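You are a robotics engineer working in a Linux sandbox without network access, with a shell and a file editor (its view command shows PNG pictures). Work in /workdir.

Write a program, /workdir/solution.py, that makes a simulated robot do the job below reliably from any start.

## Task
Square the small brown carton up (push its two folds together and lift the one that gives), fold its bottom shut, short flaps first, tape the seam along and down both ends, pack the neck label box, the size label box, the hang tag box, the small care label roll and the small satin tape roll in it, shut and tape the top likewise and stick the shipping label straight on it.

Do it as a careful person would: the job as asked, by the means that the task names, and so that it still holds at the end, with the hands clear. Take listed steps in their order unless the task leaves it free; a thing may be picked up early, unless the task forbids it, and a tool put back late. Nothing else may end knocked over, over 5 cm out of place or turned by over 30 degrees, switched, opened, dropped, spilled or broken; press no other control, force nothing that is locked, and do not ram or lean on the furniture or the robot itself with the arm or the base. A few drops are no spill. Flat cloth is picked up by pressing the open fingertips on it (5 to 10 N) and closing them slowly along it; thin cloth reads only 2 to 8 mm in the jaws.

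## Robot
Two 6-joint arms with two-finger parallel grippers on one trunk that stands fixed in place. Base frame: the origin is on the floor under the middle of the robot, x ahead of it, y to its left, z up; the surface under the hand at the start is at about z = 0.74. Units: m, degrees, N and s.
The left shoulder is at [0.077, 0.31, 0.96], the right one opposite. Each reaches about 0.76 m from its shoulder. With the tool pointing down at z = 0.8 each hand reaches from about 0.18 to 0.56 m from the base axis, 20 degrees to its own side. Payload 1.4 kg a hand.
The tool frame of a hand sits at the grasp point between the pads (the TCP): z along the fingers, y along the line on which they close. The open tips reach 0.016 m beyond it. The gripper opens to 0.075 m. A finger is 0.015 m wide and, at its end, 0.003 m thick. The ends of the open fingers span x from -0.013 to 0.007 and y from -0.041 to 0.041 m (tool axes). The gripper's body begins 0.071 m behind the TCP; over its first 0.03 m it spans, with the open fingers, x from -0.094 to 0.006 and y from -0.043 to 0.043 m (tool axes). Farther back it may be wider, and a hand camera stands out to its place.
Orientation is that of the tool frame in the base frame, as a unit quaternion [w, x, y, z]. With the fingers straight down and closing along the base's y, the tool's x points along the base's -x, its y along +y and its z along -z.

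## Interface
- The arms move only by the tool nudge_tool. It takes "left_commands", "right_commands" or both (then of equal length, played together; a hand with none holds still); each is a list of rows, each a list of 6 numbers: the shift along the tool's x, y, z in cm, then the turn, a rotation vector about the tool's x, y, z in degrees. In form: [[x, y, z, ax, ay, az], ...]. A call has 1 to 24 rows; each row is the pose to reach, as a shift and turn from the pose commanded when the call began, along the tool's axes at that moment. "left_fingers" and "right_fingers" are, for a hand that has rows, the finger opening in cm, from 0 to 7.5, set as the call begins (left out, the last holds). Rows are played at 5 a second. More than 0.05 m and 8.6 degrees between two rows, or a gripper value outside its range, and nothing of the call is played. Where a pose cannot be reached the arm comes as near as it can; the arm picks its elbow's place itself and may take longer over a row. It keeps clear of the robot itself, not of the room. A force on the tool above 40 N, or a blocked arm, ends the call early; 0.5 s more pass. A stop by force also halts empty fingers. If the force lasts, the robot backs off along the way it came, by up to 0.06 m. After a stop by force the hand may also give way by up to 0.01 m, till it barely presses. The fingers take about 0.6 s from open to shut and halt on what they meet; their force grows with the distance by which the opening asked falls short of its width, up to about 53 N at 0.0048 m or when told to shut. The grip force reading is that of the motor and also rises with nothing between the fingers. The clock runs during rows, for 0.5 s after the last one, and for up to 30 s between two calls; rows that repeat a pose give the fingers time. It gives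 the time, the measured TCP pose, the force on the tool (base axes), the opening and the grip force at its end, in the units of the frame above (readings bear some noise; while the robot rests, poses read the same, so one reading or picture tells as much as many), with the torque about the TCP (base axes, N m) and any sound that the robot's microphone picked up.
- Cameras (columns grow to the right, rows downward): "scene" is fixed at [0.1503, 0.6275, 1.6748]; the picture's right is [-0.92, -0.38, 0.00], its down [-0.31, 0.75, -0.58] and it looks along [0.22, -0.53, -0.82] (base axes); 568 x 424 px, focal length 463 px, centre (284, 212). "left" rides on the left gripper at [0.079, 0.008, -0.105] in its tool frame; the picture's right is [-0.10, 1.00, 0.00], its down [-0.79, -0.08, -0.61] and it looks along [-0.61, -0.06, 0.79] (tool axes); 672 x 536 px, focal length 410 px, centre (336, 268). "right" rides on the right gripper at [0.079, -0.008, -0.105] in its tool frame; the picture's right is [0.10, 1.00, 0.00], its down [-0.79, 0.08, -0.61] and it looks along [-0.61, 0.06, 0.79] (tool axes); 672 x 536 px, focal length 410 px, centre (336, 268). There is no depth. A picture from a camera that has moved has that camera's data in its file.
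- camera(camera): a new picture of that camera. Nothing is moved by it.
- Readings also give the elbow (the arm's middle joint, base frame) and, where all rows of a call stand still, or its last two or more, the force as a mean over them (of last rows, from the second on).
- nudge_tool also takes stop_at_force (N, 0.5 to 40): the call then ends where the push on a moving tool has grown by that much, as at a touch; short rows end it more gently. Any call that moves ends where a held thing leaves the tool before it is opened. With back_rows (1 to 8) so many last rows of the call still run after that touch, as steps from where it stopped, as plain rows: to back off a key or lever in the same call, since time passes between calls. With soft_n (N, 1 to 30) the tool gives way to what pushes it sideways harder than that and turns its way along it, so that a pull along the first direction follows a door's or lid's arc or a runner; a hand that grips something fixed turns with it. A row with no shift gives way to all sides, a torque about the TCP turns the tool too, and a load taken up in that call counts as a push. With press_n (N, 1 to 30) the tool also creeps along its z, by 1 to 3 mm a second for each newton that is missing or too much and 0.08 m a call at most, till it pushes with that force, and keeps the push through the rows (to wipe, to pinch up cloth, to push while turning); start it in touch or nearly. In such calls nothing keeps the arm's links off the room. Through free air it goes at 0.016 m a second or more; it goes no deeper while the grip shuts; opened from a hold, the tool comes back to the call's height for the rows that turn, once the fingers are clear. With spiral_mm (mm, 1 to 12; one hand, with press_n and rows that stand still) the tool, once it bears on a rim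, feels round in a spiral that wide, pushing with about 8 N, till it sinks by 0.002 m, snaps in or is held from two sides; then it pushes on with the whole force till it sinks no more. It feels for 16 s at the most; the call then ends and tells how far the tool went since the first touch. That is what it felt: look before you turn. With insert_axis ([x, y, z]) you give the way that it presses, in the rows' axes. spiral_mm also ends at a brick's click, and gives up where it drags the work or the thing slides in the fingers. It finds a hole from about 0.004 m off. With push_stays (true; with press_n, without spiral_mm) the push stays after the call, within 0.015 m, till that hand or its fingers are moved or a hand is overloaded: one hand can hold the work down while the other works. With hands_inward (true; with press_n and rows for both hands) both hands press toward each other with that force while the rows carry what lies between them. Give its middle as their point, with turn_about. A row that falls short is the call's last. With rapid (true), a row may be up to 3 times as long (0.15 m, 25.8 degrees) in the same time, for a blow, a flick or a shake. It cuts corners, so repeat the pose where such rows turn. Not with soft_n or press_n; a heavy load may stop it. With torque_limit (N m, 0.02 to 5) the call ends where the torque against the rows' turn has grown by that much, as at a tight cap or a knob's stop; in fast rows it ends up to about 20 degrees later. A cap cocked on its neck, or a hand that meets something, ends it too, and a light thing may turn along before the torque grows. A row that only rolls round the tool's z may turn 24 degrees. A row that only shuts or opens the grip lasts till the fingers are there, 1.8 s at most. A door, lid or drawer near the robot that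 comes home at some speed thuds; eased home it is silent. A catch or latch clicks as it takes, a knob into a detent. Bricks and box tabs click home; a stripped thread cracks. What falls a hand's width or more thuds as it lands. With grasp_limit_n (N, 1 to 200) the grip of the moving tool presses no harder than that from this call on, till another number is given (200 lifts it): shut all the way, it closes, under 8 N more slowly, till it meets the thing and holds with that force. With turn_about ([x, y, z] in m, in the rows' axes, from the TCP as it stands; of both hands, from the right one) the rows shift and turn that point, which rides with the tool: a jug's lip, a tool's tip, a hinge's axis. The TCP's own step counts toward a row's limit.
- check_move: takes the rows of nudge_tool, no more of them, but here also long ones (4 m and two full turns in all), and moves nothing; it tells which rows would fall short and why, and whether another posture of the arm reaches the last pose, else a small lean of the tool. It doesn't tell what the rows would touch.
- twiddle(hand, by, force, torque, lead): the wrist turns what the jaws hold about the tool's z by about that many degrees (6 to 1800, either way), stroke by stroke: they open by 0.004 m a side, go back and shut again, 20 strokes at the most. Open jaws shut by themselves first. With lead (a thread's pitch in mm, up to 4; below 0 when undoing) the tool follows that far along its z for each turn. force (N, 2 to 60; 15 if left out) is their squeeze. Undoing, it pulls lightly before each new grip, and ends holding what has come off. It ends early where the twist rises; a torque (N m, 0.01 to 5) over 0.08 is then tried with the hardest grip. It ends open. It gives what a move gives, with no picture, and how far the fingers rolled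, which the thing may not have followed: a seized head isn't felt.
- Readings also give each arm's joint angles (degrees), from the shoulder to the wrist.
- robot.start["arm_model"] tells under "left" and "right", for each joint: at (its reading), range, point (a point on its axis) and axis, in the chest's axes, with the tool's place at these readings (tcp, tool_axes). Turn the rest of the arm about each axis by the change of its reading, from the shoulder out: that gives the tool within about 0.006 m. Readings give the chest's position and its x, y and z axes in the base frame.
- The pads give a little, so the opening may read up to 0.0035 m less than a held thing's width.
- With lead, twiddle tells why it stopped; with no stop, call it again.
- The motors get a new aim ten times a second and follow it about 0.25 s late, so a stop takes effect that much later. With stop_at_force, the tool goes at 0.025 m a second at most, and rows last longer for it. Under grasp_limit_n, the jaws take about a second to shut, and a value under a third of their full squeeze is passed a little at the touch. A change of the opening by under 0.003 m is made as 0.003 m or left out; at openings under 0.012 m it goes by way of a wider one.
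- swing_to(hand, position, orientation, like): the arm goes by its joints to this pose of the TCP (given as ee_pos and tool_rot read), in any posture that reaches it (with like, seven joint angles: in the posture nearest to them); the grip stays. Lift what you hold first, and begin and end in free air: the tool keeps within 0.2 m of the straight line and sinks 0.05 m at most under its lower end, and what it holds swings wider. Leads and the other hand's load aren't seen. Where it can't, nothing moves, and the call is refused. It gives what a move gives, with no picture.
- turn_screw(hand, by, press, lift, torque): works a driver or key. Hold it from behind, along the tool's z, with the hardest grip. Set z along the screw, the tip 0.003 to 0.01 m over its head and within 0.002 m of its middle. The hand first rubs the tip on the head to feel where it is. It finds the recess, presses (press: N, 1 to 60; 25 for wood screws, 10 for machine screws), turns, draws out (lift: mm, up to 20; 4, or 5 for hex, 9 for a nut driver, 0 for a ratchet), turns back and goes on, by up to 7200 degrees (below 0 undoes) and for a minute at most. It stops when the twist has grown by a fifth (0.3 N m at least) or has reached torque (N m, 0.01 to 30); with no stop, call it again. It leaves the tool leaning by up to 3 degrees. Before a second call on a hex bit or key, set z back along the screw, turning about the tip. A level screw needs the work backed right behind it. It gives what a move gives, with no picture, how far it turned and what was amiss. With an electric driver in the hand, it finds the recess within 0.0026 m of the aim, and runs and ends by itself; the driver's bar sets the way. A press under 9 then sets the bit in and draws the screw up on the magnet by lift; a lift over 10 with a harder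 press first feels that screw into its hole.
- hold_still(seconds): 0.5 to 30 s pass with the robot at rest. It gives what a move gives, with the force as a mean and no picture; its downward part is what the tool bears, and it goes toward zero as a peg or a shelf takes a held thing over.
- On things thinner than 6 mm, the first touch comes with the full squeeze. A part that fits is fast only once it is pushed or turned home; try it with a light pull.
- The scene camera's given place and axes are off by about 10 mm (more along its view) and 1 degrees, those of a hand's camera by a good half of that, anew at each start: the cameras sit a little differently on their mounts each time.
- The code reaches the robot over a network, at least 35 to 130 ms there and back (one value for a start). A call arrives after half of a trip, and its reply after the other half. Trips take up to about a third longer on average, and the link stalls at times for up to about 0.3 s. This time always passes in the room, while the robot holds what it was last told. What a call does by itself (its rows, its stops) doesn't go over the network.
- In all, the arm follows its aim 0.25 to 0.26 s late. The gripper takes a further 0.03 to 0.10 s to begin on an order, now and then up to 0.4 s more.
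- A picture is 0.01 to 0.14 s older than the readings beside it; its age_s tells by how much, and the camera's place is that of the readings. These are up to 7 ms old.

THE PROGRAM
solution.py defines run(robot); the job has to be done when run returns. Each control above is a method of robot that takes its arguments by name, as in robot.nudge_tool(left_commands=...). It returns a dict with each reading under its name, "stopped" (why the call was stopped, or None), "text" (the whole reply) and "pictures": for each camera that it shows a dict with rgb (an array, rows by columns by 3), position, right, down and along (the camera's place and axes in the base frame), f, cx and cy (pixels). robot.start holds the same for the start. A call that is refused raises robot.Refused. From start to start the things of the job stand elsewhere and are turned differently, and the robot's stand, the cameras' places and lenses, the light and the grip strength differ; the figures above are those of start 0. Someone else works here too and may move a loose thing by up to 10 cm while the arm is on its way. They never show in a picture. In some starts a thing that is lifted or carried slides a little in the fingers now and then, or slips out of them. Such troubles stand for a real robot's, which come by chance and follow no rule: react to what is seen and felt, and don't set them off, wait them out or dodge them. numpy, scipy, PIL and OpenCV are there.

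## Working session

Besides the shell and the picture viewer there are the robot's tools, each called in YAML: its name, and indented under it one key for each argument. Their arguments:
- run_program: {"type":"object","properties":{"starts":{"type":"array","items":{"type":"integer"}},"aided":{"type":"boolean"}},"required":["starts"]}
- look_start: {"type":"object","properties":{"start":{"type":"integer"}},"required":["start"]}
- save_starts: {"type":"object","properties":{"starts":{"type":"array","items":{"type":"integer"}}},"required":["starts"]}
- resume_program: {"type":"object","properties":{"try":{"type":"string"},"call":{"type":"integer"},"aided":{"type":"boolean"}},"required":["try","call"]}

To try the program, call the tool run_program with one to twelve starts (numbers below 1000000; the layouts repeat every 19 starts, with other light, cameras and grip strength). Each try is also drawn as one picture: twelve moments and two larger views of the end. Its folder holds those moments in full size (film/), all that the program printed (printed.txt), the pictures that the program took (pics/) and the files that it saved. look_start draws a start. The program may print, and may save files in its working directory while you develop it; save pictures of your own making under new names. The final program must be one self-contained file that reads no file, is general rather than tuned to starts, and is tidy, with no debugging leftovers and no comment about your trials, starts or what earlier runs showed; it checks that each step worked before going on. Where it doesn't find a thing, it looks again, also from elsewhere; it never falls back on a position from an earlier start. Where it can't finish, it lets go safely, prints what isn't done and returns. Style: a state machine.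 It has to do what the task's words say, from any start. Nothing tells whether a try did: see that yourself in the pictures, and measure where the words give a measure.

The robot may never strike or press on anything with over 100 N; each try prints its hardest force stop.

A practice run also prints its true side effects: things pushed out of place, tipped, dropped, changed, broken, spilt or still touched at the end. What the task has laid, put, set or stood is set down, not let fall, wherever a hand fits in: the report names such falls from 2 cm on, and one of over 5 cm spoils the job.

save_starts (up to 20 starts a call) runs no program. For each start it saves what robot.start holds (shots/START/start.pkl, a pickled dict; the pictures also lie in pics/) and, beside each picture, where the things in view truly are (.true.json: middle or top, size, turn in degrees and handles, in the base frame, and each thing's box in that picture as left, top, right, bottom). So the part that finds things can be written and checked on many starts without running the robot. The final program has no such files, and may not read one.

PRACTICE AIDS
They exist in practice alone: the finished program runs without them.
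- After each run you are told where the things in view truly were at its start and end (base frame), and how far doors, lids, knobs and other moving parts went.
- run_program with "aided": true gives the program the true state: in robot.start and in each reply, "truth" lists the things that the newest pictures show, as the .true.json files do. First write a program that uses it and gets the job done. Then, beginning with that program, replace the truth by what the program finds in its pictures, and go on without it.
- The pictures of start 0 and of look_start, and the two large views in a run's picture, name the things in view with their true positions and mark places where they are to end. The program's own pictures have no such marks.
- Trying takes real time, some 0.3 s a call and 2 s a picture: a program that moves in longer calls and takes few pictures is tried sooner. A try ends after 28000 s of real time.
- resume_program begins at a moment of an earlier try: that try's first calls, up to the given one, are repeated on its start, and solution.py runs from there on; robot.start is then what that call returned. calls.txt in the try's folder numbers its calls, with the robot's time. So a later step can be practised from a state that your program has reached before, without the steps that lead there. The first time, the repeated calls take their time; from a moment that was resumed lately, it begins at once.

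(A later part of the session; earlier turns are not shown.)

resume_program:
  try: "021_start7"
  call: 62
  aided: true

```text
start 7: the program ran to its end; ended at 159 s after 19 calls; force stops 0; side effects: ship carton is still touched; ship carton back is still touched; ship carton front bottom is still touched; picture: runs/028_start7/film.png
truly, at the start (base frame, m): small brown carton middle [0.335, -0.004, 0.742], turned -87.0 degrees; neck label box middle [0.322, 0.181, 0.757], turned -19.0 degrees; small brown carton inside top [0.29, -0.006, 0.818], turned -87.0 degrees; size label box middle [0.365, 0.431, 0.755], turned -167.0 degrees; hang tag box middle [0.584, 0.002, 0.758], turned -90.0 degrees; small care label roll middle [0.416, 0.265, 0.756], turned -94.0 degrees; small satin tape roll middle [0.654, 0.303, 0.756], turned -13.0 degrees; shipping label middle [0.667, -0.318, 0.815], turned -88.0 degrees; small brown carton front bottom flap middle [0.246, -0.008, 0.742], turned to 0.0 degrees (shut 90.0, open 0.0); small brown carton left bottom flap middle [0.248, 0.027, 0.748], turned to 0.0 degrees (shut 90.0, open 0.0); small brown carton left wall middle [0.333, 0.032, 0.748], turned to 2.0 degrees (shut 90.0, open 0.0); small brown carton back bottom flap middle [0.254, -0.158, 0.751], turned to 0.0 degrees (shut 90.0, open 0.0); small brown carton back wall middle [0.343, -0.153, 0.751], turned to 178.0 degrees (shut 90.0, open 0.0); small brown carton left top flap middle [0.418, 0.036, 0.748], turned to 0.0 degrees (shut 90.0, open 0.0); small brown carton front top flap middle [0.423, 0.001, 0.742], turned to 0.0 degrees (shut 90.0, open 0.0); small brown carton back top flap middle [0.431, -0.148, 0.751], turned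 to 0.0 degrees (shut 90.0, open 0.0)
truly, at the end (base frame, m): small brown carton middle [0.364, -0.039, 0.866], turned -52.0 degrees; neck label box middle [0.27, 0.418, 0.757], turned -10.0 degrees; small brown carton inside top [0.425, 0.008, 0.911], turned -52.0 degrees; size label box middle [0.365, 0.431, 0.755], turned -167.0 degrees; hang tag box middle [0.54, 0.329, 0.758], turned -28.0 degrees; small care label roll middle [0.457, 0.421, 0.756], turned -94.0 degrees; small satin tape roll middle [0.654, 0.303, 0.756], turned -13.0 degrees; shipping label middle [0.667, -0.318, 0.815], turned -88.0 degrees; small brown carton back wall middle [0.489, 0.051, 0.866], turned to 92.5 degrees (shut 90.0, open 0.0); small brown carton back bottom flap middle [0.489, 0.05, 0.955], turned to 0.7 degrees (shut 90.0, open 0.0); small brown carton front bottom flap middle [0.365, -0.038, 0.955], turned to 1.2 degrees (shut 90.0, open 0.0); small brown carton left bottom flap middle [0.38, 0.063, 0.915], turned to 87.7 degrees (shut 90.0, open 0.0); small brown carton front top flap middle [0.363, -0.04, 0.778], turned to -2.4 degrees (shut 90.0, open 0.0); small brown carton right bottom flap middle [0.474, -0.052, 0.921], turned to 78.3 degrees (shut 90.0, open 0.0); small brown carton back top flap middle [0.488, 0.05, 0.778], turned to 1.2 degrees (shut 90.0, open 0.0); small brown carton left wall middle [0.358, 0.094, 0.866], turned to 87.5 degrees (shut 90.0, open 0.0)
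truly, parts that move: small brown carton front bottom flap turns from 90 (shut) to 0 (open) degrees: 0 at the start, -1.5 to 15.6 on the way, 1.2 at the end; small brown carton left bottom flap turns from 90 (shut) to 0 (open) degrees: 0 at the start, -0.7 to 146.1 on the way, 87.7 at the end; small brown carton left wall turns from 90 (shut) to 0 (open) degrees: 2 at the start, 2 to 135 on the way, 87.5 at the end; small brown carton back bottom flap turns from 90 (shut) to 0 (open) degrees: 0 at the start, -5.4 to 13.7 on the way, 0.7 at the end; small brown carton back wall turns from 90 (shut) to 0 (open) degrees: 178 at the start, 45 to 178 on the way, 92.5 at the end; small brown carton left top flap turns from 90 (shut) to 0 (open) degrees: 0 at the start, -1.2 to 0 on the way, -1.2 at the end; small brown carton front top flap turns from 90 (shut) to 0 (open) degrees: 0 at the start, -2.4 to 0.2 on the way, -2.4 at the end; small brown carton back top flap turns from 90 (shut) to 0 (open) degrees: 0 at the start, 0 to 5 on the way, 1.2 at the end
0.14 -0.15] w=0.0
#74 held t=143.3 [0.361, -0.041, 0.866] -52.0 90 bw=92.6 fb=-0.0 lb=146.1 lt=-1.2 lw=87.4 rb=131.8 rt=0.9 rw=87.4
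#75 free t=145.5 [0.361, -0.041, 0.866] -52.0 90 bb=-5.4 bw=92.6 fb=0.0 lb=88.0 lw=87.4 rb=78.6 rt=0.9 rw=87.4
pair [(array([ 0.18, -0.67, -0.72]), array([-0.89, -0.42,  0.17]), 43, 8), (array([ 0.66,  0.23, -0.72]), array([-0.59,  0.75, -0.3 ]), 37, 12)] 27
#76 beside t=151.5 [0.361, -0.041, 0.866] -52.0 90 bb=-5.4 bt=1.6 bw=92.6 fb=0.0 lb=88.0 lw=87.4 rb=78.6 rw=87.4
#77 15 t=153.5 [0.36, -0.042, 0.866] -52.0 90 bb=10.6 bt=1.4 bw=90.8 fb=10.8 lb=87.9 lw=89.2 rb=78.9 rw=89.2
#77  t=153.5 l p=[0.473 0.055 0.982] err=[ 0.2 -0.1 -6.5] dq=[ 0.2  0.4  0.5 -0.5  0.6  0.2] F=[10.   3.6 -0.2] M=[-0.07 -0.07 -0.1 ] w=0.0
#77  t=153.5 r p=[ 0.359 -0.045  0.979] err=[-2.9 -3.6 -9.5] dq=[-0.3 -0.   1.7 -0.8 -0.4 -0.6] F=[-9.3 -7.5 -0.4] M=[-0.13  0.15 -0.06] w=0.0
#78 30 t=154.8 [0.364, -0.038, 0.866] -53.0 90 bb=13.5 bt=4.4 bw=90.3 fb=15.6 ft=-1.0 lb=87.9 lw=89.7 rb=79.0 rw=89.7
#78  t=154.8 l p=[0.476 0.055 0.975] err=[14.8  8.9 -8.2] dq=[-1.   0.7  0.4 -2.7  2.4  0.1] F=[15.6  3.5  2.4] M=[-0.08 -0.04 -0.1 ] w=0.0
#78  t=154.8 r p=[ 0.364 -0.04   0.97 ] err=[ -9.3  -7.5 -14.1] dq=[-0.1 -0.3  1.9  0.9 -0.4 -0.8] F=[-12.3  -8.6   1.4] M=[ 0.04 -0.09 -0.05] w=0.0
#79 45 t=156.0 [0.365, -0.038, 0.866] -53.0 90 bb=13.7 bt=5.0 bw=90.2 fb=9.6 ft=-1.4 lb=87.9 lw=89.8 rb=79.0 rw=89.8
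#79  t=156.0 l p=[0.477 0.056 0.965] err=[ 26.5  17.6 -10.3] dq=[-1.8  1.  -0.4 -3.   4.9 -0.5] F=[16.2  5.3  2.6] M=[-0.09 -0.03 -0.05] w=0.0
#79  t=156.0 r p=[ 0.359 -0.043  0.945] err=[-24.5 -18.9 -30.2] dq=[-0.  -0.1  2.4  5.4 -0.6 -1.5] F=[-14.1  -9.2   3. ] M=[-0.05 -0.05 -0.23] w=0.0
#80 65 t=157.4 [0.364, -0.039, 0.866] -53.0 90 bb=9.9 bw=90.3 fb=2.8 ft=0.2 lb=87.8 lw=89.7 rb=78.5 rw=89.7
#80  t=157.4 l p=[0.479 0.055 0.951] err=[39.  24.8 -8. ] dq=[-2.5  0.5 -0.3 -4.8  7.4 -0.4] F=[14.9  6.   4. ] M=[-0.09 -0.04 -0.07] w=0.0
#80  t=157.4 r p=[ 0.357 -0.047  0.915] err=[-37.3 -30.8 -44.4] dq=[-0.1  0.8  2.2 10.1 -0.5 -1.8] F=[-7.5 -3.9  8.2] M=[-0.03 -0.04 -0.19] w=0.0
#81 92 t=158.9 [0.364, -0.039, 0.866] -52.0 90 bb=0.7 bt=1.2 bw=92.5 fb=1.3 ft=-2.4 lb=87.7 lw=87.5 rb=78.3
#81  t=158.9 l p=[0.48  0.059 0.911] err=[ 45.1  33.8 -20.7] dq=[-2.8  1.2  0.1 -4.9 11.  -0.3] F=[8.4 7.5 5. ] M=[-0.08 -0.03 -0.08] w=0.0
#81  t=158.9 r p=[ 0.358 -0.046  0.894] err=[-42.1 -35.1 -37.7] dq=[-0.1 -0.3  1.4 12.9 -0.4 -2.3] F=[-7.5 -6.  16.1] M=[-0.24  0.04 -0.12] w=0.0
```

```bash
cd /workdir; grep -v " [lr] p=" runs/028_start7/printed.txt | head -12 | cut -c1-220
```

```text
#65 over t=117.1 [0.332, -0.006, 0.866] -114.0 90 bb=-5.4 bw=45.0 fb=0.1 lb=0.7 lw=135.0 rb=0.2 rt=0.9 rw=135.0
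#66 back t=120.5 [0.362, -0.047, 0.866] -52.0 90 bb=-5.4 bw=90.1 fb=0.1 lb=0.6 lw=89.9 rb=0.1 rt=0.9 rw=89.9
#67 loose t=122.1 [0.362, -0.047, 0.866] -52.0 90 bb=-5.4 bw=89.3 fb=0.1 lb=0.5 lw=90.7 rb=0.1 rt=0.9 rw=90.7
#68 clear t=123.1 [0.362, -0.047, 0.866] -52.0 90 bb=-5.4 bw=89.3 fb=0.1 lb=0.5 lt=-1.2 lw=90.7 rb=0.1 rw=90.7
pair [(array([ 0.35, -0.42, -0.84]), array([-0.6 ,  0.59, -0.54]), 49, 4), (array([ 0.28,  0.63, -0.72]), array([-0.78, -0.29, -0.56]), 41, -3)] 40
#70 beside t=127.5 [0.362, -0.047, 0.866] -52.0 90 bb=-5.4 bw=89.3 fb=0.1 lb=0.5 lw=90.7 rb=0.1 rt=0.9 rw=90.7
#71 45 t=130.3 [0.359, -0.042, 0.866] -52.0 90 bb=-5.4 bw=93.0 fb=0.1 lb=43.5 lt=-1.2 lw=87.0 rb=35.7 rw=87.0
#72 90 t=132.5 [0.36, -0.042, 0.866] -52.0 90 bb=-5.4 bw=92.5 fb=-1.5 lb=100.0 lt=-1.2 lw=87.5 rb=96.4 rw=87.5
#73 135 t=134.8 [0.36, -0.042, 0.866] -52.0 90 bw=92.5 fb=-0.0 lb=146.1 lt=-1.2 lw=87.4 rb=132.4 rt=0.9 rw=87.5
#74 held t=143.3 [0.361, -0.041, 0.866] -52.0 90 bw=92.6 fb=-0.0 lb=146.1 lt=-1.2 lw=87.4 rb=131.8 rt=0.9 rw=87.4
#75 free t=145.5 [0.361, -0.041, 0.866] -52.0 90 bb=-5.4 bw=92.6 fb=0.0 lb=88.0 lw=87.4 rb=78.6 rt=0.9 rw=87.4
pair [(array([ 0.18, -0.67, -0.72]), array([-0.89, -0.42,  0.17]), 43, 8), (array([ 0.66,  0.23, -0.72]), array([-0.59,  0.75, -0.3 ]), 37, 12)] 27
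```

```bash
cd /workdir; ls dev runs
```

```text
dev:
__pycache__
base0.py
calfit.py
calfit2.py
calfit3.py
ctl.py
dry.py
fitfric.py
geo.py
mont.py
ov.py
plan.py
steps.py

runs:
002_start0
003_start0
004_start11
005_start7
005_start9
006_start7
007_start7
008_start7
009_start7
010_start7
011_start7
012_start7
013_start7
014_start7
015_start7
016_start7
017_start7
018_start7
019_start7
020_start7
021_start7
022_start7
023_start7
024_start7
025_start7
026_start7
027_start7
028_start7
```

```bash
cd /workdir; cat dev/base0.py dev/ctl.py
```

```text
"""Exploration library."""
import math, pickle, os
import numpy as np
from scipy.spatial.transform import Rotation as Rot
rad, deg = np.radians, np.degrees
EX, EY, EZ = np.eye(3)
def V(*a): return np.array(a, float)
def unit(v): v=np.asarray(v,float); return v/np.linalg.norm(v)
def rot(axis, angle): return Rot.from_rotvec(unit(axis)*rad(angle)).as_matrix()
def rotvec(R): return Rot.from_matrix(R).as_rotvec()
def pose(R, p):
    T=np.eye(4); T[:3,:3]=R; T[:3,3]=p; return T
def inv(T): return pose(T[:3,:3].T, -T[:3,:3].T@T[:3,3])
def frame(z, x):
    z=unit(z); x=unit(np.asarray(x,float)-np.dot(x,z)*z); return np.column_stack([x,np.cross(z,x),z])
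def q2R(q): return Rot.from_quat([q[1],q[2],q[3],q[0]]).as_matrix()
def R2q(R):
    q=Rot.from_matrix(R).as_quat(); return [float(q[3]),float(q[0]),float(q[1]),float(q[2])]
def down(yaw=0, pitch=0, roll=0):
    """tool down; yaw about z; pitch>0 leans the tips away (along yaw direction); roll>0 leans tips to the left"""
    return rot(EZ,yaw)@rot(EY,-pitch)@rot(EX,roll)@np.diag([-1.,1,-1])
def shift(T,d): T=T.copy(); T[:3,3]+=d; return T
def blend(A,B,t):
    return pose(A[:3,:3]@Rot.from_rotvec(t*rotvec(A[:3,:3].T@B[:3,:3])).as_matrix(), A[:3,3]*(1-t)+B[:3,3]*t)
def gap(A,B): return np.linalg.norm(A[:3,3]-B[:3,3]), deg(np.linalg.norm(rotvec(A[:3,:3].T@B[:3,:3])))
def line(A,B,step=0.03,turn=7.0,n=None):
    d,a=gap(A,B); n=n or max(1,math.ceil(max(d/step,a/turn)))
    return [blend(A,B,(i+1)/n) for i in range(n)]
def path(A,ways,step=0.03,turn=7.0):
    out=[]
    for B in ways:
        out+=line(A,B,step,turn); A=B
    return out
LO=V(-148,-88,2,-88,2,-118); HI=V(173,118,175,88,178,118)
L0,L1,L2,L3,LA,LB,BEND=0.02,0.264,0.2522,0.0726,0.16774,0.04397,13.77
def fk_all(side,q):
    s=1 if side=='left' else -1
    yaw=-s*rad(q[0]); r=V(math.cos(yaw),math.sin(yaw),0); n=V(-r[1],r[0],0)
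    d=lambda a: r*math.sin(rad(a))+EZ*math.cos(rad(a))
    B=V(0.06,s*0.3,0.96); S=B+L0*r; E=S+L1*d(q[1]); F=E+L2*d(q[1]+q[2]-BEND)
    u=d(q[1]+q[2]+q[3]); w=d(q[1]+q[2]+q[3]+90); W=F+L3*u
    b=s*rad(q[4]-90); z=u*math.cos(b)+n*math.sin(b); y0=np.cross(z,w)
    c=-s*rad(q[5]); x=w*math.cos(c)+y0*math.sin(c)
    T=pose(np.column_stack([x,np.cross(z,x),z]), W+LA*z+LB*x)
    axes=[-s*EZ,n,n,n,-s*w,-s*z]; pts=[B,S,E,F,W,W]
    return T,axes,pts
def fk(side,q): return fk_all(side,q)[0]
def jac(side,q):
    T,axes,pts=fk_all(side,q)
    return np.array([np.r_[np.cross(a,T[:3,3]-p),a] for a,p in zip(axes,pts)]).T
def ik(side,T):
    s=1 if side=='left' else -1
    x,z,p=T[:3,0],T[:3,2],T[:3,3]
    W=p-LA*z-LB*x-V(0.06,s*0.3,0.96)
    yaw=math.atan2(W[1],W[0]); r=V(math.cos(yaw),math.sin(yaw),0); n=V(-r[1],r[0],0)
    b=math.asin(np.clip(z@n,-1,1)); a=math.atan2(z@r,z[2])%(2*math.pi)
    fr=W@r-L0-L3*math.sin(a); fz=W[2]-L3*math.cos(a)
    c=(fr*fr+fz*fz-L1*L1-L2*L2)/(2*L1*L2)
    if abs(c)>1: return None
    e=math.acos(c); q2=math.atan2(fr,fz)-math.atan2(L2*math.sin(e),L1+L2*c)
    w=r*math.cos(a)-EZ*math.sin(a)
    q6=-s*math.atan2(x@np.cross(z,w),x@w)
    q3=deg(e)+BEND
    return V(-s*deg(yaw),deg(q2),q3,deg(a)-deg(q2)-q3,90+s*deg(b),deg(q6))
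def margin(side,T):
    q=ik(side,T)
    if q is None: return -99
    return min(np.min(q-LO),np.min(HI-q),q[2]-BEND-8)
SIDES=('left','right')
class Bot:
    def __init__(s,robot,cmd=None):
        s.robot=robot; s.log=[]; s.take(robot.start)
        s.cmd={h:s.meas[h].copy() for h in SIDES}; s.n=0
    def take(s,r):
        if 'truth' in r: s.truth={t['name'].replace('small brown carton','c'):t for t in r['truth']}
        if 'left_ee_pos' not in r: return
        s.r=r; s.t=r['time_s']
        s.meas={h:pose(q2R(r[h+'_tool_rot']),r[h+'_ee_pos']) for h in SIDES}
        s.q={h:np.delete(np.array(r[h+'_joint angles']),2) for h in SIDES}
        s.F={h:np.array(r.get(h+'_mean force',r[h+'_wrist_force'])) for h in SIDES}
        s.M={h:np.array(r[h+'_moment']) for h in SIDES}
        s.w={h:r[h+'_grip_width'] for h in SIDES}
    def note(s):
        s.log.append({h:(s.cmd[h].copy(),s.meas[h].copy(),s.q[h].copy(),s.F[h].copy(),s.M[h].copy()) for h in SIDES})
    def swing(s,h,T):
        r=s.robot.swing_to(hand=h,position=[float(v) for v in T[:3,3]],orientation=R2q(T[:3,:3]))
        s.take(r); s.cmd[h]=T.copy()
        if r['stopped']: print('swing stopped',r['stopped'])
        s.note(); return r
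    def rows(s,h,poses):
        I=inv(s.cmd[h]); out=[]
        for P in poses:
            D=I@P; out.append([float(v) for v in np.r_[D[:3,3]*100,deg(rotvec(D[:3,:3]))]])
        return out
    def play(s,left=None,right=None,lf=None,rf=None,**kw):
        P={h:list(p) for h,p in (('left',left),('right',right)) if p is not None}
        for h,f in (('left',lf),('right',rf)):
            if f is not None and h not in P: P[h]=[s.cmd[h]]
        n=max(len(p) for p in P.values())
        for h in P:
            P[h]+=[P[h][-1]]*(n-len(P[h]))
            m=min(margin(h,T) for T in P[h])
            if m<0: print('!! margin',h,round(m,1),[ (i,None if ik(h,T) is None else ik(h,T).round()) for i,T in enumerate(P[h]) if margin(h,T)<0][:1])
        for i in range(0,n,24):
            a={h+'_commands':s.rows(h,P[h][i:i+24]) for h in P}
            if i==0:
                if lf is not None: a['left_fingers']=lf*100
                if rf is not None: a['right_fingers']=rf*100
            r=s.robot.nudge_tool(**a,**kw); s.take(r)
            for h in P: s.cmd[h]=P[h][i:i+24][-1].copy()
            extra=[l for l in r['text'].split('\n') if not l.startswith(('left_','right_','chest','time_s')) and 'joints allow' not in l]
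            if extra: print('  >',extra)
            if r['stopped']: return r
            s.note()
        return r
    def go(s,left=None,right=None,step=0.03,turn=7.0,**kw):
        a={}
        for h,T in (('left',left),('right',right)):
            if T is not None: a[h]=path(s.cmd[h],T if isinstance(T,list) else [T],step,turn)
        return s.play(**a,**kw)
    def pic(s,cam):
        r=s.robot.camera(camera=cam); s.take(r); return r['pictures'][cam]
    def wait(s,t=0.5):
        r=s.robot.hold_still(seconds=t); s.take(r); s.note(); return r
    def show(s,tag='',hands=SIDES):
        for h in hands:
            print(f'{tag} t={s.t} {h[0]} p={s.meas[h][:3,3].round(4)} err_mm={((s.meas[h]-s.cmd[h])[:3,3]*1000).round(1)} rot={deg(rotvec(s.meas[h][:3,:3]@s.cmd[h][:3,:3].T)).round(1)} F={s.F[h].round(1)} M={s.M[h].round(2)} w={s.w[h]}')
    def save(s): pickle.dump(s.log,open('log.pkl','wb'))
CAMP={'left':V(0.079,0.008,-0.105),'right':V(0.079,-0.008,-0.105)}
CAMR={'left':frame(V(-.61,-.06,.79),V(-.10,1,0)),'right':frame(V(-.61,.06,.79),V(.10,1,0))}
def look(h,target,R,dist,u=336,v=150):
    ray=unit(V((u-336)/410.,(v-268)/410.,1))
    c=np.asarray(target)-dist*(R@CAMR[h]@ray)
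    return pose(R,c-R@CAMP[h])
"""Exploration controller with calibration and friction feed-forward."""
from base0 import *
np.set_printoptions(suppress=True,precision=4,linewidth=200)
def pert(T,x): return T@pose(Rot.from_rotvec(rad(x[3:6])).as_matrix(),np.asarray(x[:3])/1000)
def grav(h,q):
    T,ax,pts=fk_all(h,q)
    B,S,E,F,W,_=pts
    ms=[(1,(S+E)/2,1.47),(2,(E+F)/2,0.98),(3,(F+W)/2,0.47),(4,W+0.03*T[:3,2],0.4),(5,W+0.09*T[:3,2],0.6)]
    return np.array([sum((c-pts[j])[0]*9.81*m*ax[j][1]-(c-pts[j])[1]*9.81*m*ax[j][0] for k,c,m in ms if k>=j) for j in range(6)])
KP=V(80,80,80,10,10,10)
class Arm:
    def __init__(s,h,cal):
        s.h=h; s.off=np.array(cal['off']); s.mount=np.array(cal['mount'])
        s.B=shift(np.eye(4),V(.35,0,.8))@pert(np.eye(4),np.array(cal['base']))@shift(np.eye(4),-V(.35,0,.8))
        s.dir=np.zeros(6); s.trim=np.zeros(6); s.push=np.zeros(6); s.load=None
    def fk(s,q): return s.B@fk(s.h,q+s.off)
    def ik(s,T):
        q=ik(s.h,inv(s.B)@T); return None if q is None else q-s.off
    def margin(s,T):
        q=s.ik(T)
        return -99 if q is None else min(np.min(q-LO),np.min(HI-q),q[2]-BEND-8)
    def give(s,q,push):
        w=push.copy()
        if s.load is not None:
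            m,c=s.load; f=V(0,0,9.81*m); w+=np.r_[f,np.cross(fk(s.h,q+s.off)[:3,:3]@c,f)]
        return deg(jac(s.h,q+s.off).T@w/KP)
    def band(s,q):
        G=np.abs(grav(s.h,q)); return V(.48,.38+.11*G[1],1.02,.72+.26*G[3],.92,.76)
class Bot:
    def __init__(s,robot,cal,state=None):
        s.robot=robot; s.arm={h:Arm(h,cal[h]) for h in SIDES}; s.truth={}; s.hist=[]
        s.take(robot.start); s.calls=0
        for h,a in s.arm.items():
            a.cmd=s.read[h].copy(); a.aim=s.q[h].copy()
        if state:
            s.calls=state['calls']
            for h,a in s.arm.items(): a.cmd,a.aim,a.dir,a.trim,a.push,a.load=state[h]
            s.q,s.T,s.F,s.M,s.w,s.t=state['meas']
    def mark(s):
        s.calls+=1
        st={h:(a.cmd.copy(),a.aim.copy(),a.dir.copy(),a.trim.copy(),a.push.copy(),a.load) for h,a in s.arm.items()}
        st['calls']=s.calls; st['meas']=(s.q,s.T,s.F,s.M,s.w,s.t); st['truth']=s.truth
        os.makedirs('st',exist_ok=True); pickle.dump(st,open(f'st/{s.calls}.pkl','wb'))
    def goal(s,h): return s.arm[h].fk(s.arm[h].aim)
    def take(s,r):
        if 'truth' in r: s.truth={**s.truth,**{t['name'].replace('small brown carton','c'):t for t in r['truth']}}; s.seen=[t['name'].replace('small brown carton','c') for t in r['truth']]
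        if 'left_ee_pos' not in r:
            if not hasattr(s,'q'): s.read={h:np.eye(4) for h in SIDES}; s.q={h:np.zeros(6) for h in SIDES}
            return
        s.r=r; s.t=r['time_s']
        s.read={h:pose(q2R(r[h+'_tool_rot']),r[h+'_ee_pos']) for h in SIDES}
        s.q={h:np.delete(np.array(r[h+'_joint angles']),2) for h in SIDES}
        s.T={h:s.arm[h].fk(s.q[h]) for h in SIDES}
        s.F={h:np.array(r.get(h+'_mean force',r[h+'_wrist_force'])) for h in SIDES}
        s.M={h:np.array(r[h+'_moment']) for h in SIDES}
        s.w={h:r[h+'_grip_width'] for h in SIDES}
    def swing(s,h,T):
        a=s.arm[h]; q=a.ik(T); N=fk(h,q); q0=s.q[h]
        r=s.robot.swing_to(hand=h,position=[float(v) for v in N[:3,3]],orientation=R2q(N[:3,:3]))
        s.take(r); a.cmd=N; a.aim=s.q[h].copy(); a.dir=np.clip((q-s.q[h])/a.band(q),-1,1); a.trim[:]=0; a.push[:]=0
        if r['stopped']: print('swing stopped',r['stopped'])
        s.mark(); return r
    def play(s,left=None,right=None,lf=None,rf=None,**kw):
        P={h:list(p) for h,p in (('left',left),('right',right)) if p is not None}
        for h,f in (('left',lf),('right',rf)):
            if f is not None and h not in P: P[h]=[s.goal(h)]
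        n=max(len(p) for p in P.values()); Q={}
        for h in P:
            a=s.arm[h]; P[h]+=[P[h][-1]]*(n-len(P[h])); Q[h]=[a.ik(T) for T in P[h]]
            bad=[(i,None if q is None else q.round()) for i,(q,T) in enumerate(zip(Q[h],P[h])) if a.margin(T)<-3]
            if bad: raise RuntimeError(f'{h} unreachable {bad[:2]} of {n}')
        return s.joints(Q,lf,rf,**kw)
    def joints(s,Q,lf=None,rf=None,lp=None,rp=None,**kw):
        N=len(next(iter(Q.values()))); PU={}
        for h in Q:
            p=lp if h=='left' else rp; a=s.arm[h]
            if p is not None and np.ndim(p)==2: PU[h]=[np.r_[v,0,0,0][:6] for v in list(p)+[p[-1]]*(N-len(p))]
            else: p=a.push if p is None else np.r_[p,0,0,0][:6]; PU[h]=[a.push+(p-a.push)*(k+1)/N for k in range(N)]
            a.push=PU[h][-1]
        rows=[]; last={h:(s.arm[h].cmd,s.arm[h].aim,s.arm[h].dir) for h in Q}
        for k in range(len(next(iter(Q.values())))):
            new={}
            for h in Q:
                a=s.arm[h]; q=Q[h][k]; d=np.clip(last[h][2]+(q-last[h][1])/0.08,-1,1)
                new[h]=(fk(h,np.clip(q+a.band(q)*d+a.trim+a.give(q,PU[h][k]),LO+.2,HI-.2)),q,d)
            m=max(math.ceil(max(gap(last[h][0],new[h][0])[0]/.049,gap(last[h][0],new[h][0])[1]/8.5,1e-6)) for h in Q)
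            for i in range(1,m): rows.append({h:(blend(last[h][0],new[h][0],i/m),last[h][1]+(new[h][1]-last[h][1])*i/m,new[h][2]) for h in Q})
            rows.append(new); last=new
        for i in range(0,len(rows),24):
            part=rows[i:i+24]; args={}
            for h in Q:
                I=inv(s.arm[h].cmd)
                args[h+'_commands']=[[float(v) for v in np.r_[(I@r[h][0])[:3,3]*100,deg(rotvec((I@r[h][0])[:3,:3]))]] for r in part]
            if i==0:
                if lf is not None: args['left_fingers']=lf*100
                if rf is not None: args['right_fingers']=rf*100
            r=s.robot.nudge_tool(**args,**kw); s.take(r)
            for h in Q: s.arm[h].cmd,s.arm[h].aim,s.arm[h].dir=part[-1][h]
            extra=[l for l in r['text'].split('\n') if not l.startswith(('left_','right_','chest','time_s')) and 'joints allow' not in l and 'stops so far' not in l]
            if extra: print(f'  >{s.calls+1}',extra)
            if r['stopped'] or any('reach' in e for e in extra):
                s.mark()
                for h in Q: s.swing(h,s.T[h])
                r['stopped']=r['stopped'] or 'short'
                return r
            s.mark()
        return r
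    def go(s,left=None,right=None,step=0.03,turn=6.5,**kw):
        a={}
        W={h:[s.goal(h)]+(T if isinstance(T,list) else [T]) for h,T in (('left',left),('right',right)) if T is not None}
        m=max(len(w) for w in W.values())
        for h in W: W[h]+=[W[h][-1]]*(m-len(W[h])); a[h]=[]
        for k in range(1,m):
            n=max(len(line(W[h][k-1],W[h][k],step,turn)) for h in W)
            for h in W: a[h]+=line(W[h][k-1],W[h][k],n=n)
        return s.play(**a,**kw)
    def jgo(s,left=None,right=None,lf=None,rf=None,speed=1.0,**kw):
        G={h:s.arm[h].ik(T) for h,T in (('left',left),('right',right)) if T is not None}
        n=2
        for h,q in G.items():
            if q is None or s.arm[h].margin(s.arm[h].fk(q))<0: raise RuntimeError(f'{h} unreachable {q}')
            X=[fk(h,s.arm[h].aim+(q-s.arm[h].aim)*t) for t in np.linspace(0,1,6)]
            n=max(n,math.ceil(5*max(max(gap(A,B)[0]/.04,gap(A,B)[1]/7.5) for A,B in zip(X,X[1:]))/speed)+1)
        ts=np.minimum(np.arange(1,n+1)/(n-.6),1)
        return s.joints({h:[s.arm[h].aim+(q-s.arm[h].aim)*t for t in ts] for h,q in G.items()},lf,rf,**kw)
    def settle(s,*hands):
        Q={}
        for h in hands:
            a=s.arm[h]; e=a.aim-s.q[h]; flip=(e*a.dir<0)&(abs(e)>.15); same=(e*a.dir>=0)&(abs(e)>.1)
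            a.trim=a.trim+e*same; a.dir=np.where(flip,np.sign(e),a.dir); Q[h]=[a.aim]
        s.joints(Q)
    def pic(s,cam):
        r=s.robot.camera(camera=cam); s.take(r); p=r['pictures'][cam]
        T0=pose(np.column_stack([p['right'],p['down'],p['along']]),p['position'])
        if cam!='scene': T0=pert(s.arm[cam].fk(s.q[cam])@inv(fk(cam,s.q[cam]))@T0,s.arm[cam].mount)
        p['T']=T0; s.mark(); pickle.dump((cam,T0,p['f'],s.T,{k:s.truth[k] for k in getattr(s,'seen',[])}),open(f'st/pic{s.calls}.pkl','wb')); return p
    def wait(s,t=0.5):
        r=s.robot.hold_still(seconds=t); s.take(r); s.mark(); return r
    def show(s,tag='',hands=SIDES):
        for h in hands:
            G=s.goal(h)
            print(f'#{s.calls} {tag} t={s.t} {h[0]} p={s.T[h][:3,3].round(3)} err={((s.T[h]-G)[:3,3]*1000).round(1)} dq={(s.q[h]-s.arm[h].aim).round(1)} F={s.F[h].round(1)} M={s.M[h].round(2)} w={s.w[h]}')
    def carton(s,tag='',cams=('scene',)):
        seen={} if cams else {k:s.truth[k] for k in s.seen}
        for c in cams:
            s.pic(c); seen.update({k:s.truth[k] for k in s.seen})
        c=seen.get('c')
        ab=lambda k:''.join(w[0] for w in k.split()[1:3])
        print(f'#{s.calls} {tag} t={s.t}',c and (c['centre'],c['yaw'],c['tilt']),' '.join(f"{ab(k)}={t['now']:.1f}" for k,t in sorted(seen.items()) if 'now' in t))
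CAL7={'left':dict(off=[0.33,-0.23,0.56,4.54,1.49,-3.31],mount=[3.43,-7.72,-9.17,-0.5,0.07,-0.25],base=[18.73,-3.23,-2.3,0.83,-1.19,-0.21]),
      'right':dict(off=[0.09,-0.27,0.3,-0.82,0.42,0.1],mount=[2.09,2.66,1.55,-0.48,-0.42,-0.53],base=[-1.67,-1.22,1.97,-0.17,-0.53,0.0])}
def tip(R,p): return pose(R,p-R[:,2]*.017-R[:,0]*.001)
def resume(robot,run,call,cal=CAL7):
    st=pickle.load(open(f'/workdir/runs/{run}/st/{call}.pkl','rb')); b=Bot(robot,cal,st); b.truth={**st['truth'],**b.truth}; return b
def view(b,h,target,direction,dist,v=130,near=None,mm=5):
    """reachable tool pose whose camera sees target at row v from the given direction"""
    a=b.arm[h]; best=None; d=unit(direction); q0=a.aim if near is None else near
    for vv in (v,v-50,v+50):
      ray=CAMR[h]@unit(V(0,(vv-268)/410.,1)); F=frame(ray,EX)
      for spin in range(0,360,10):
        R=rot(d,spin)@frame(d,V(.3,.2,1))@F.T; T=look(h,target,R,dist,v=vv)
        m=a.margin(T)
        if m<mm or T[2,3]<.83: continue
        c=np.abs(a.ik(T)-q0).max()-2*min(m,20)+abs(vv-v)*.5
        if best is None or c<best[0]: best=(c,T)
    return None if best is None else best[1]
```

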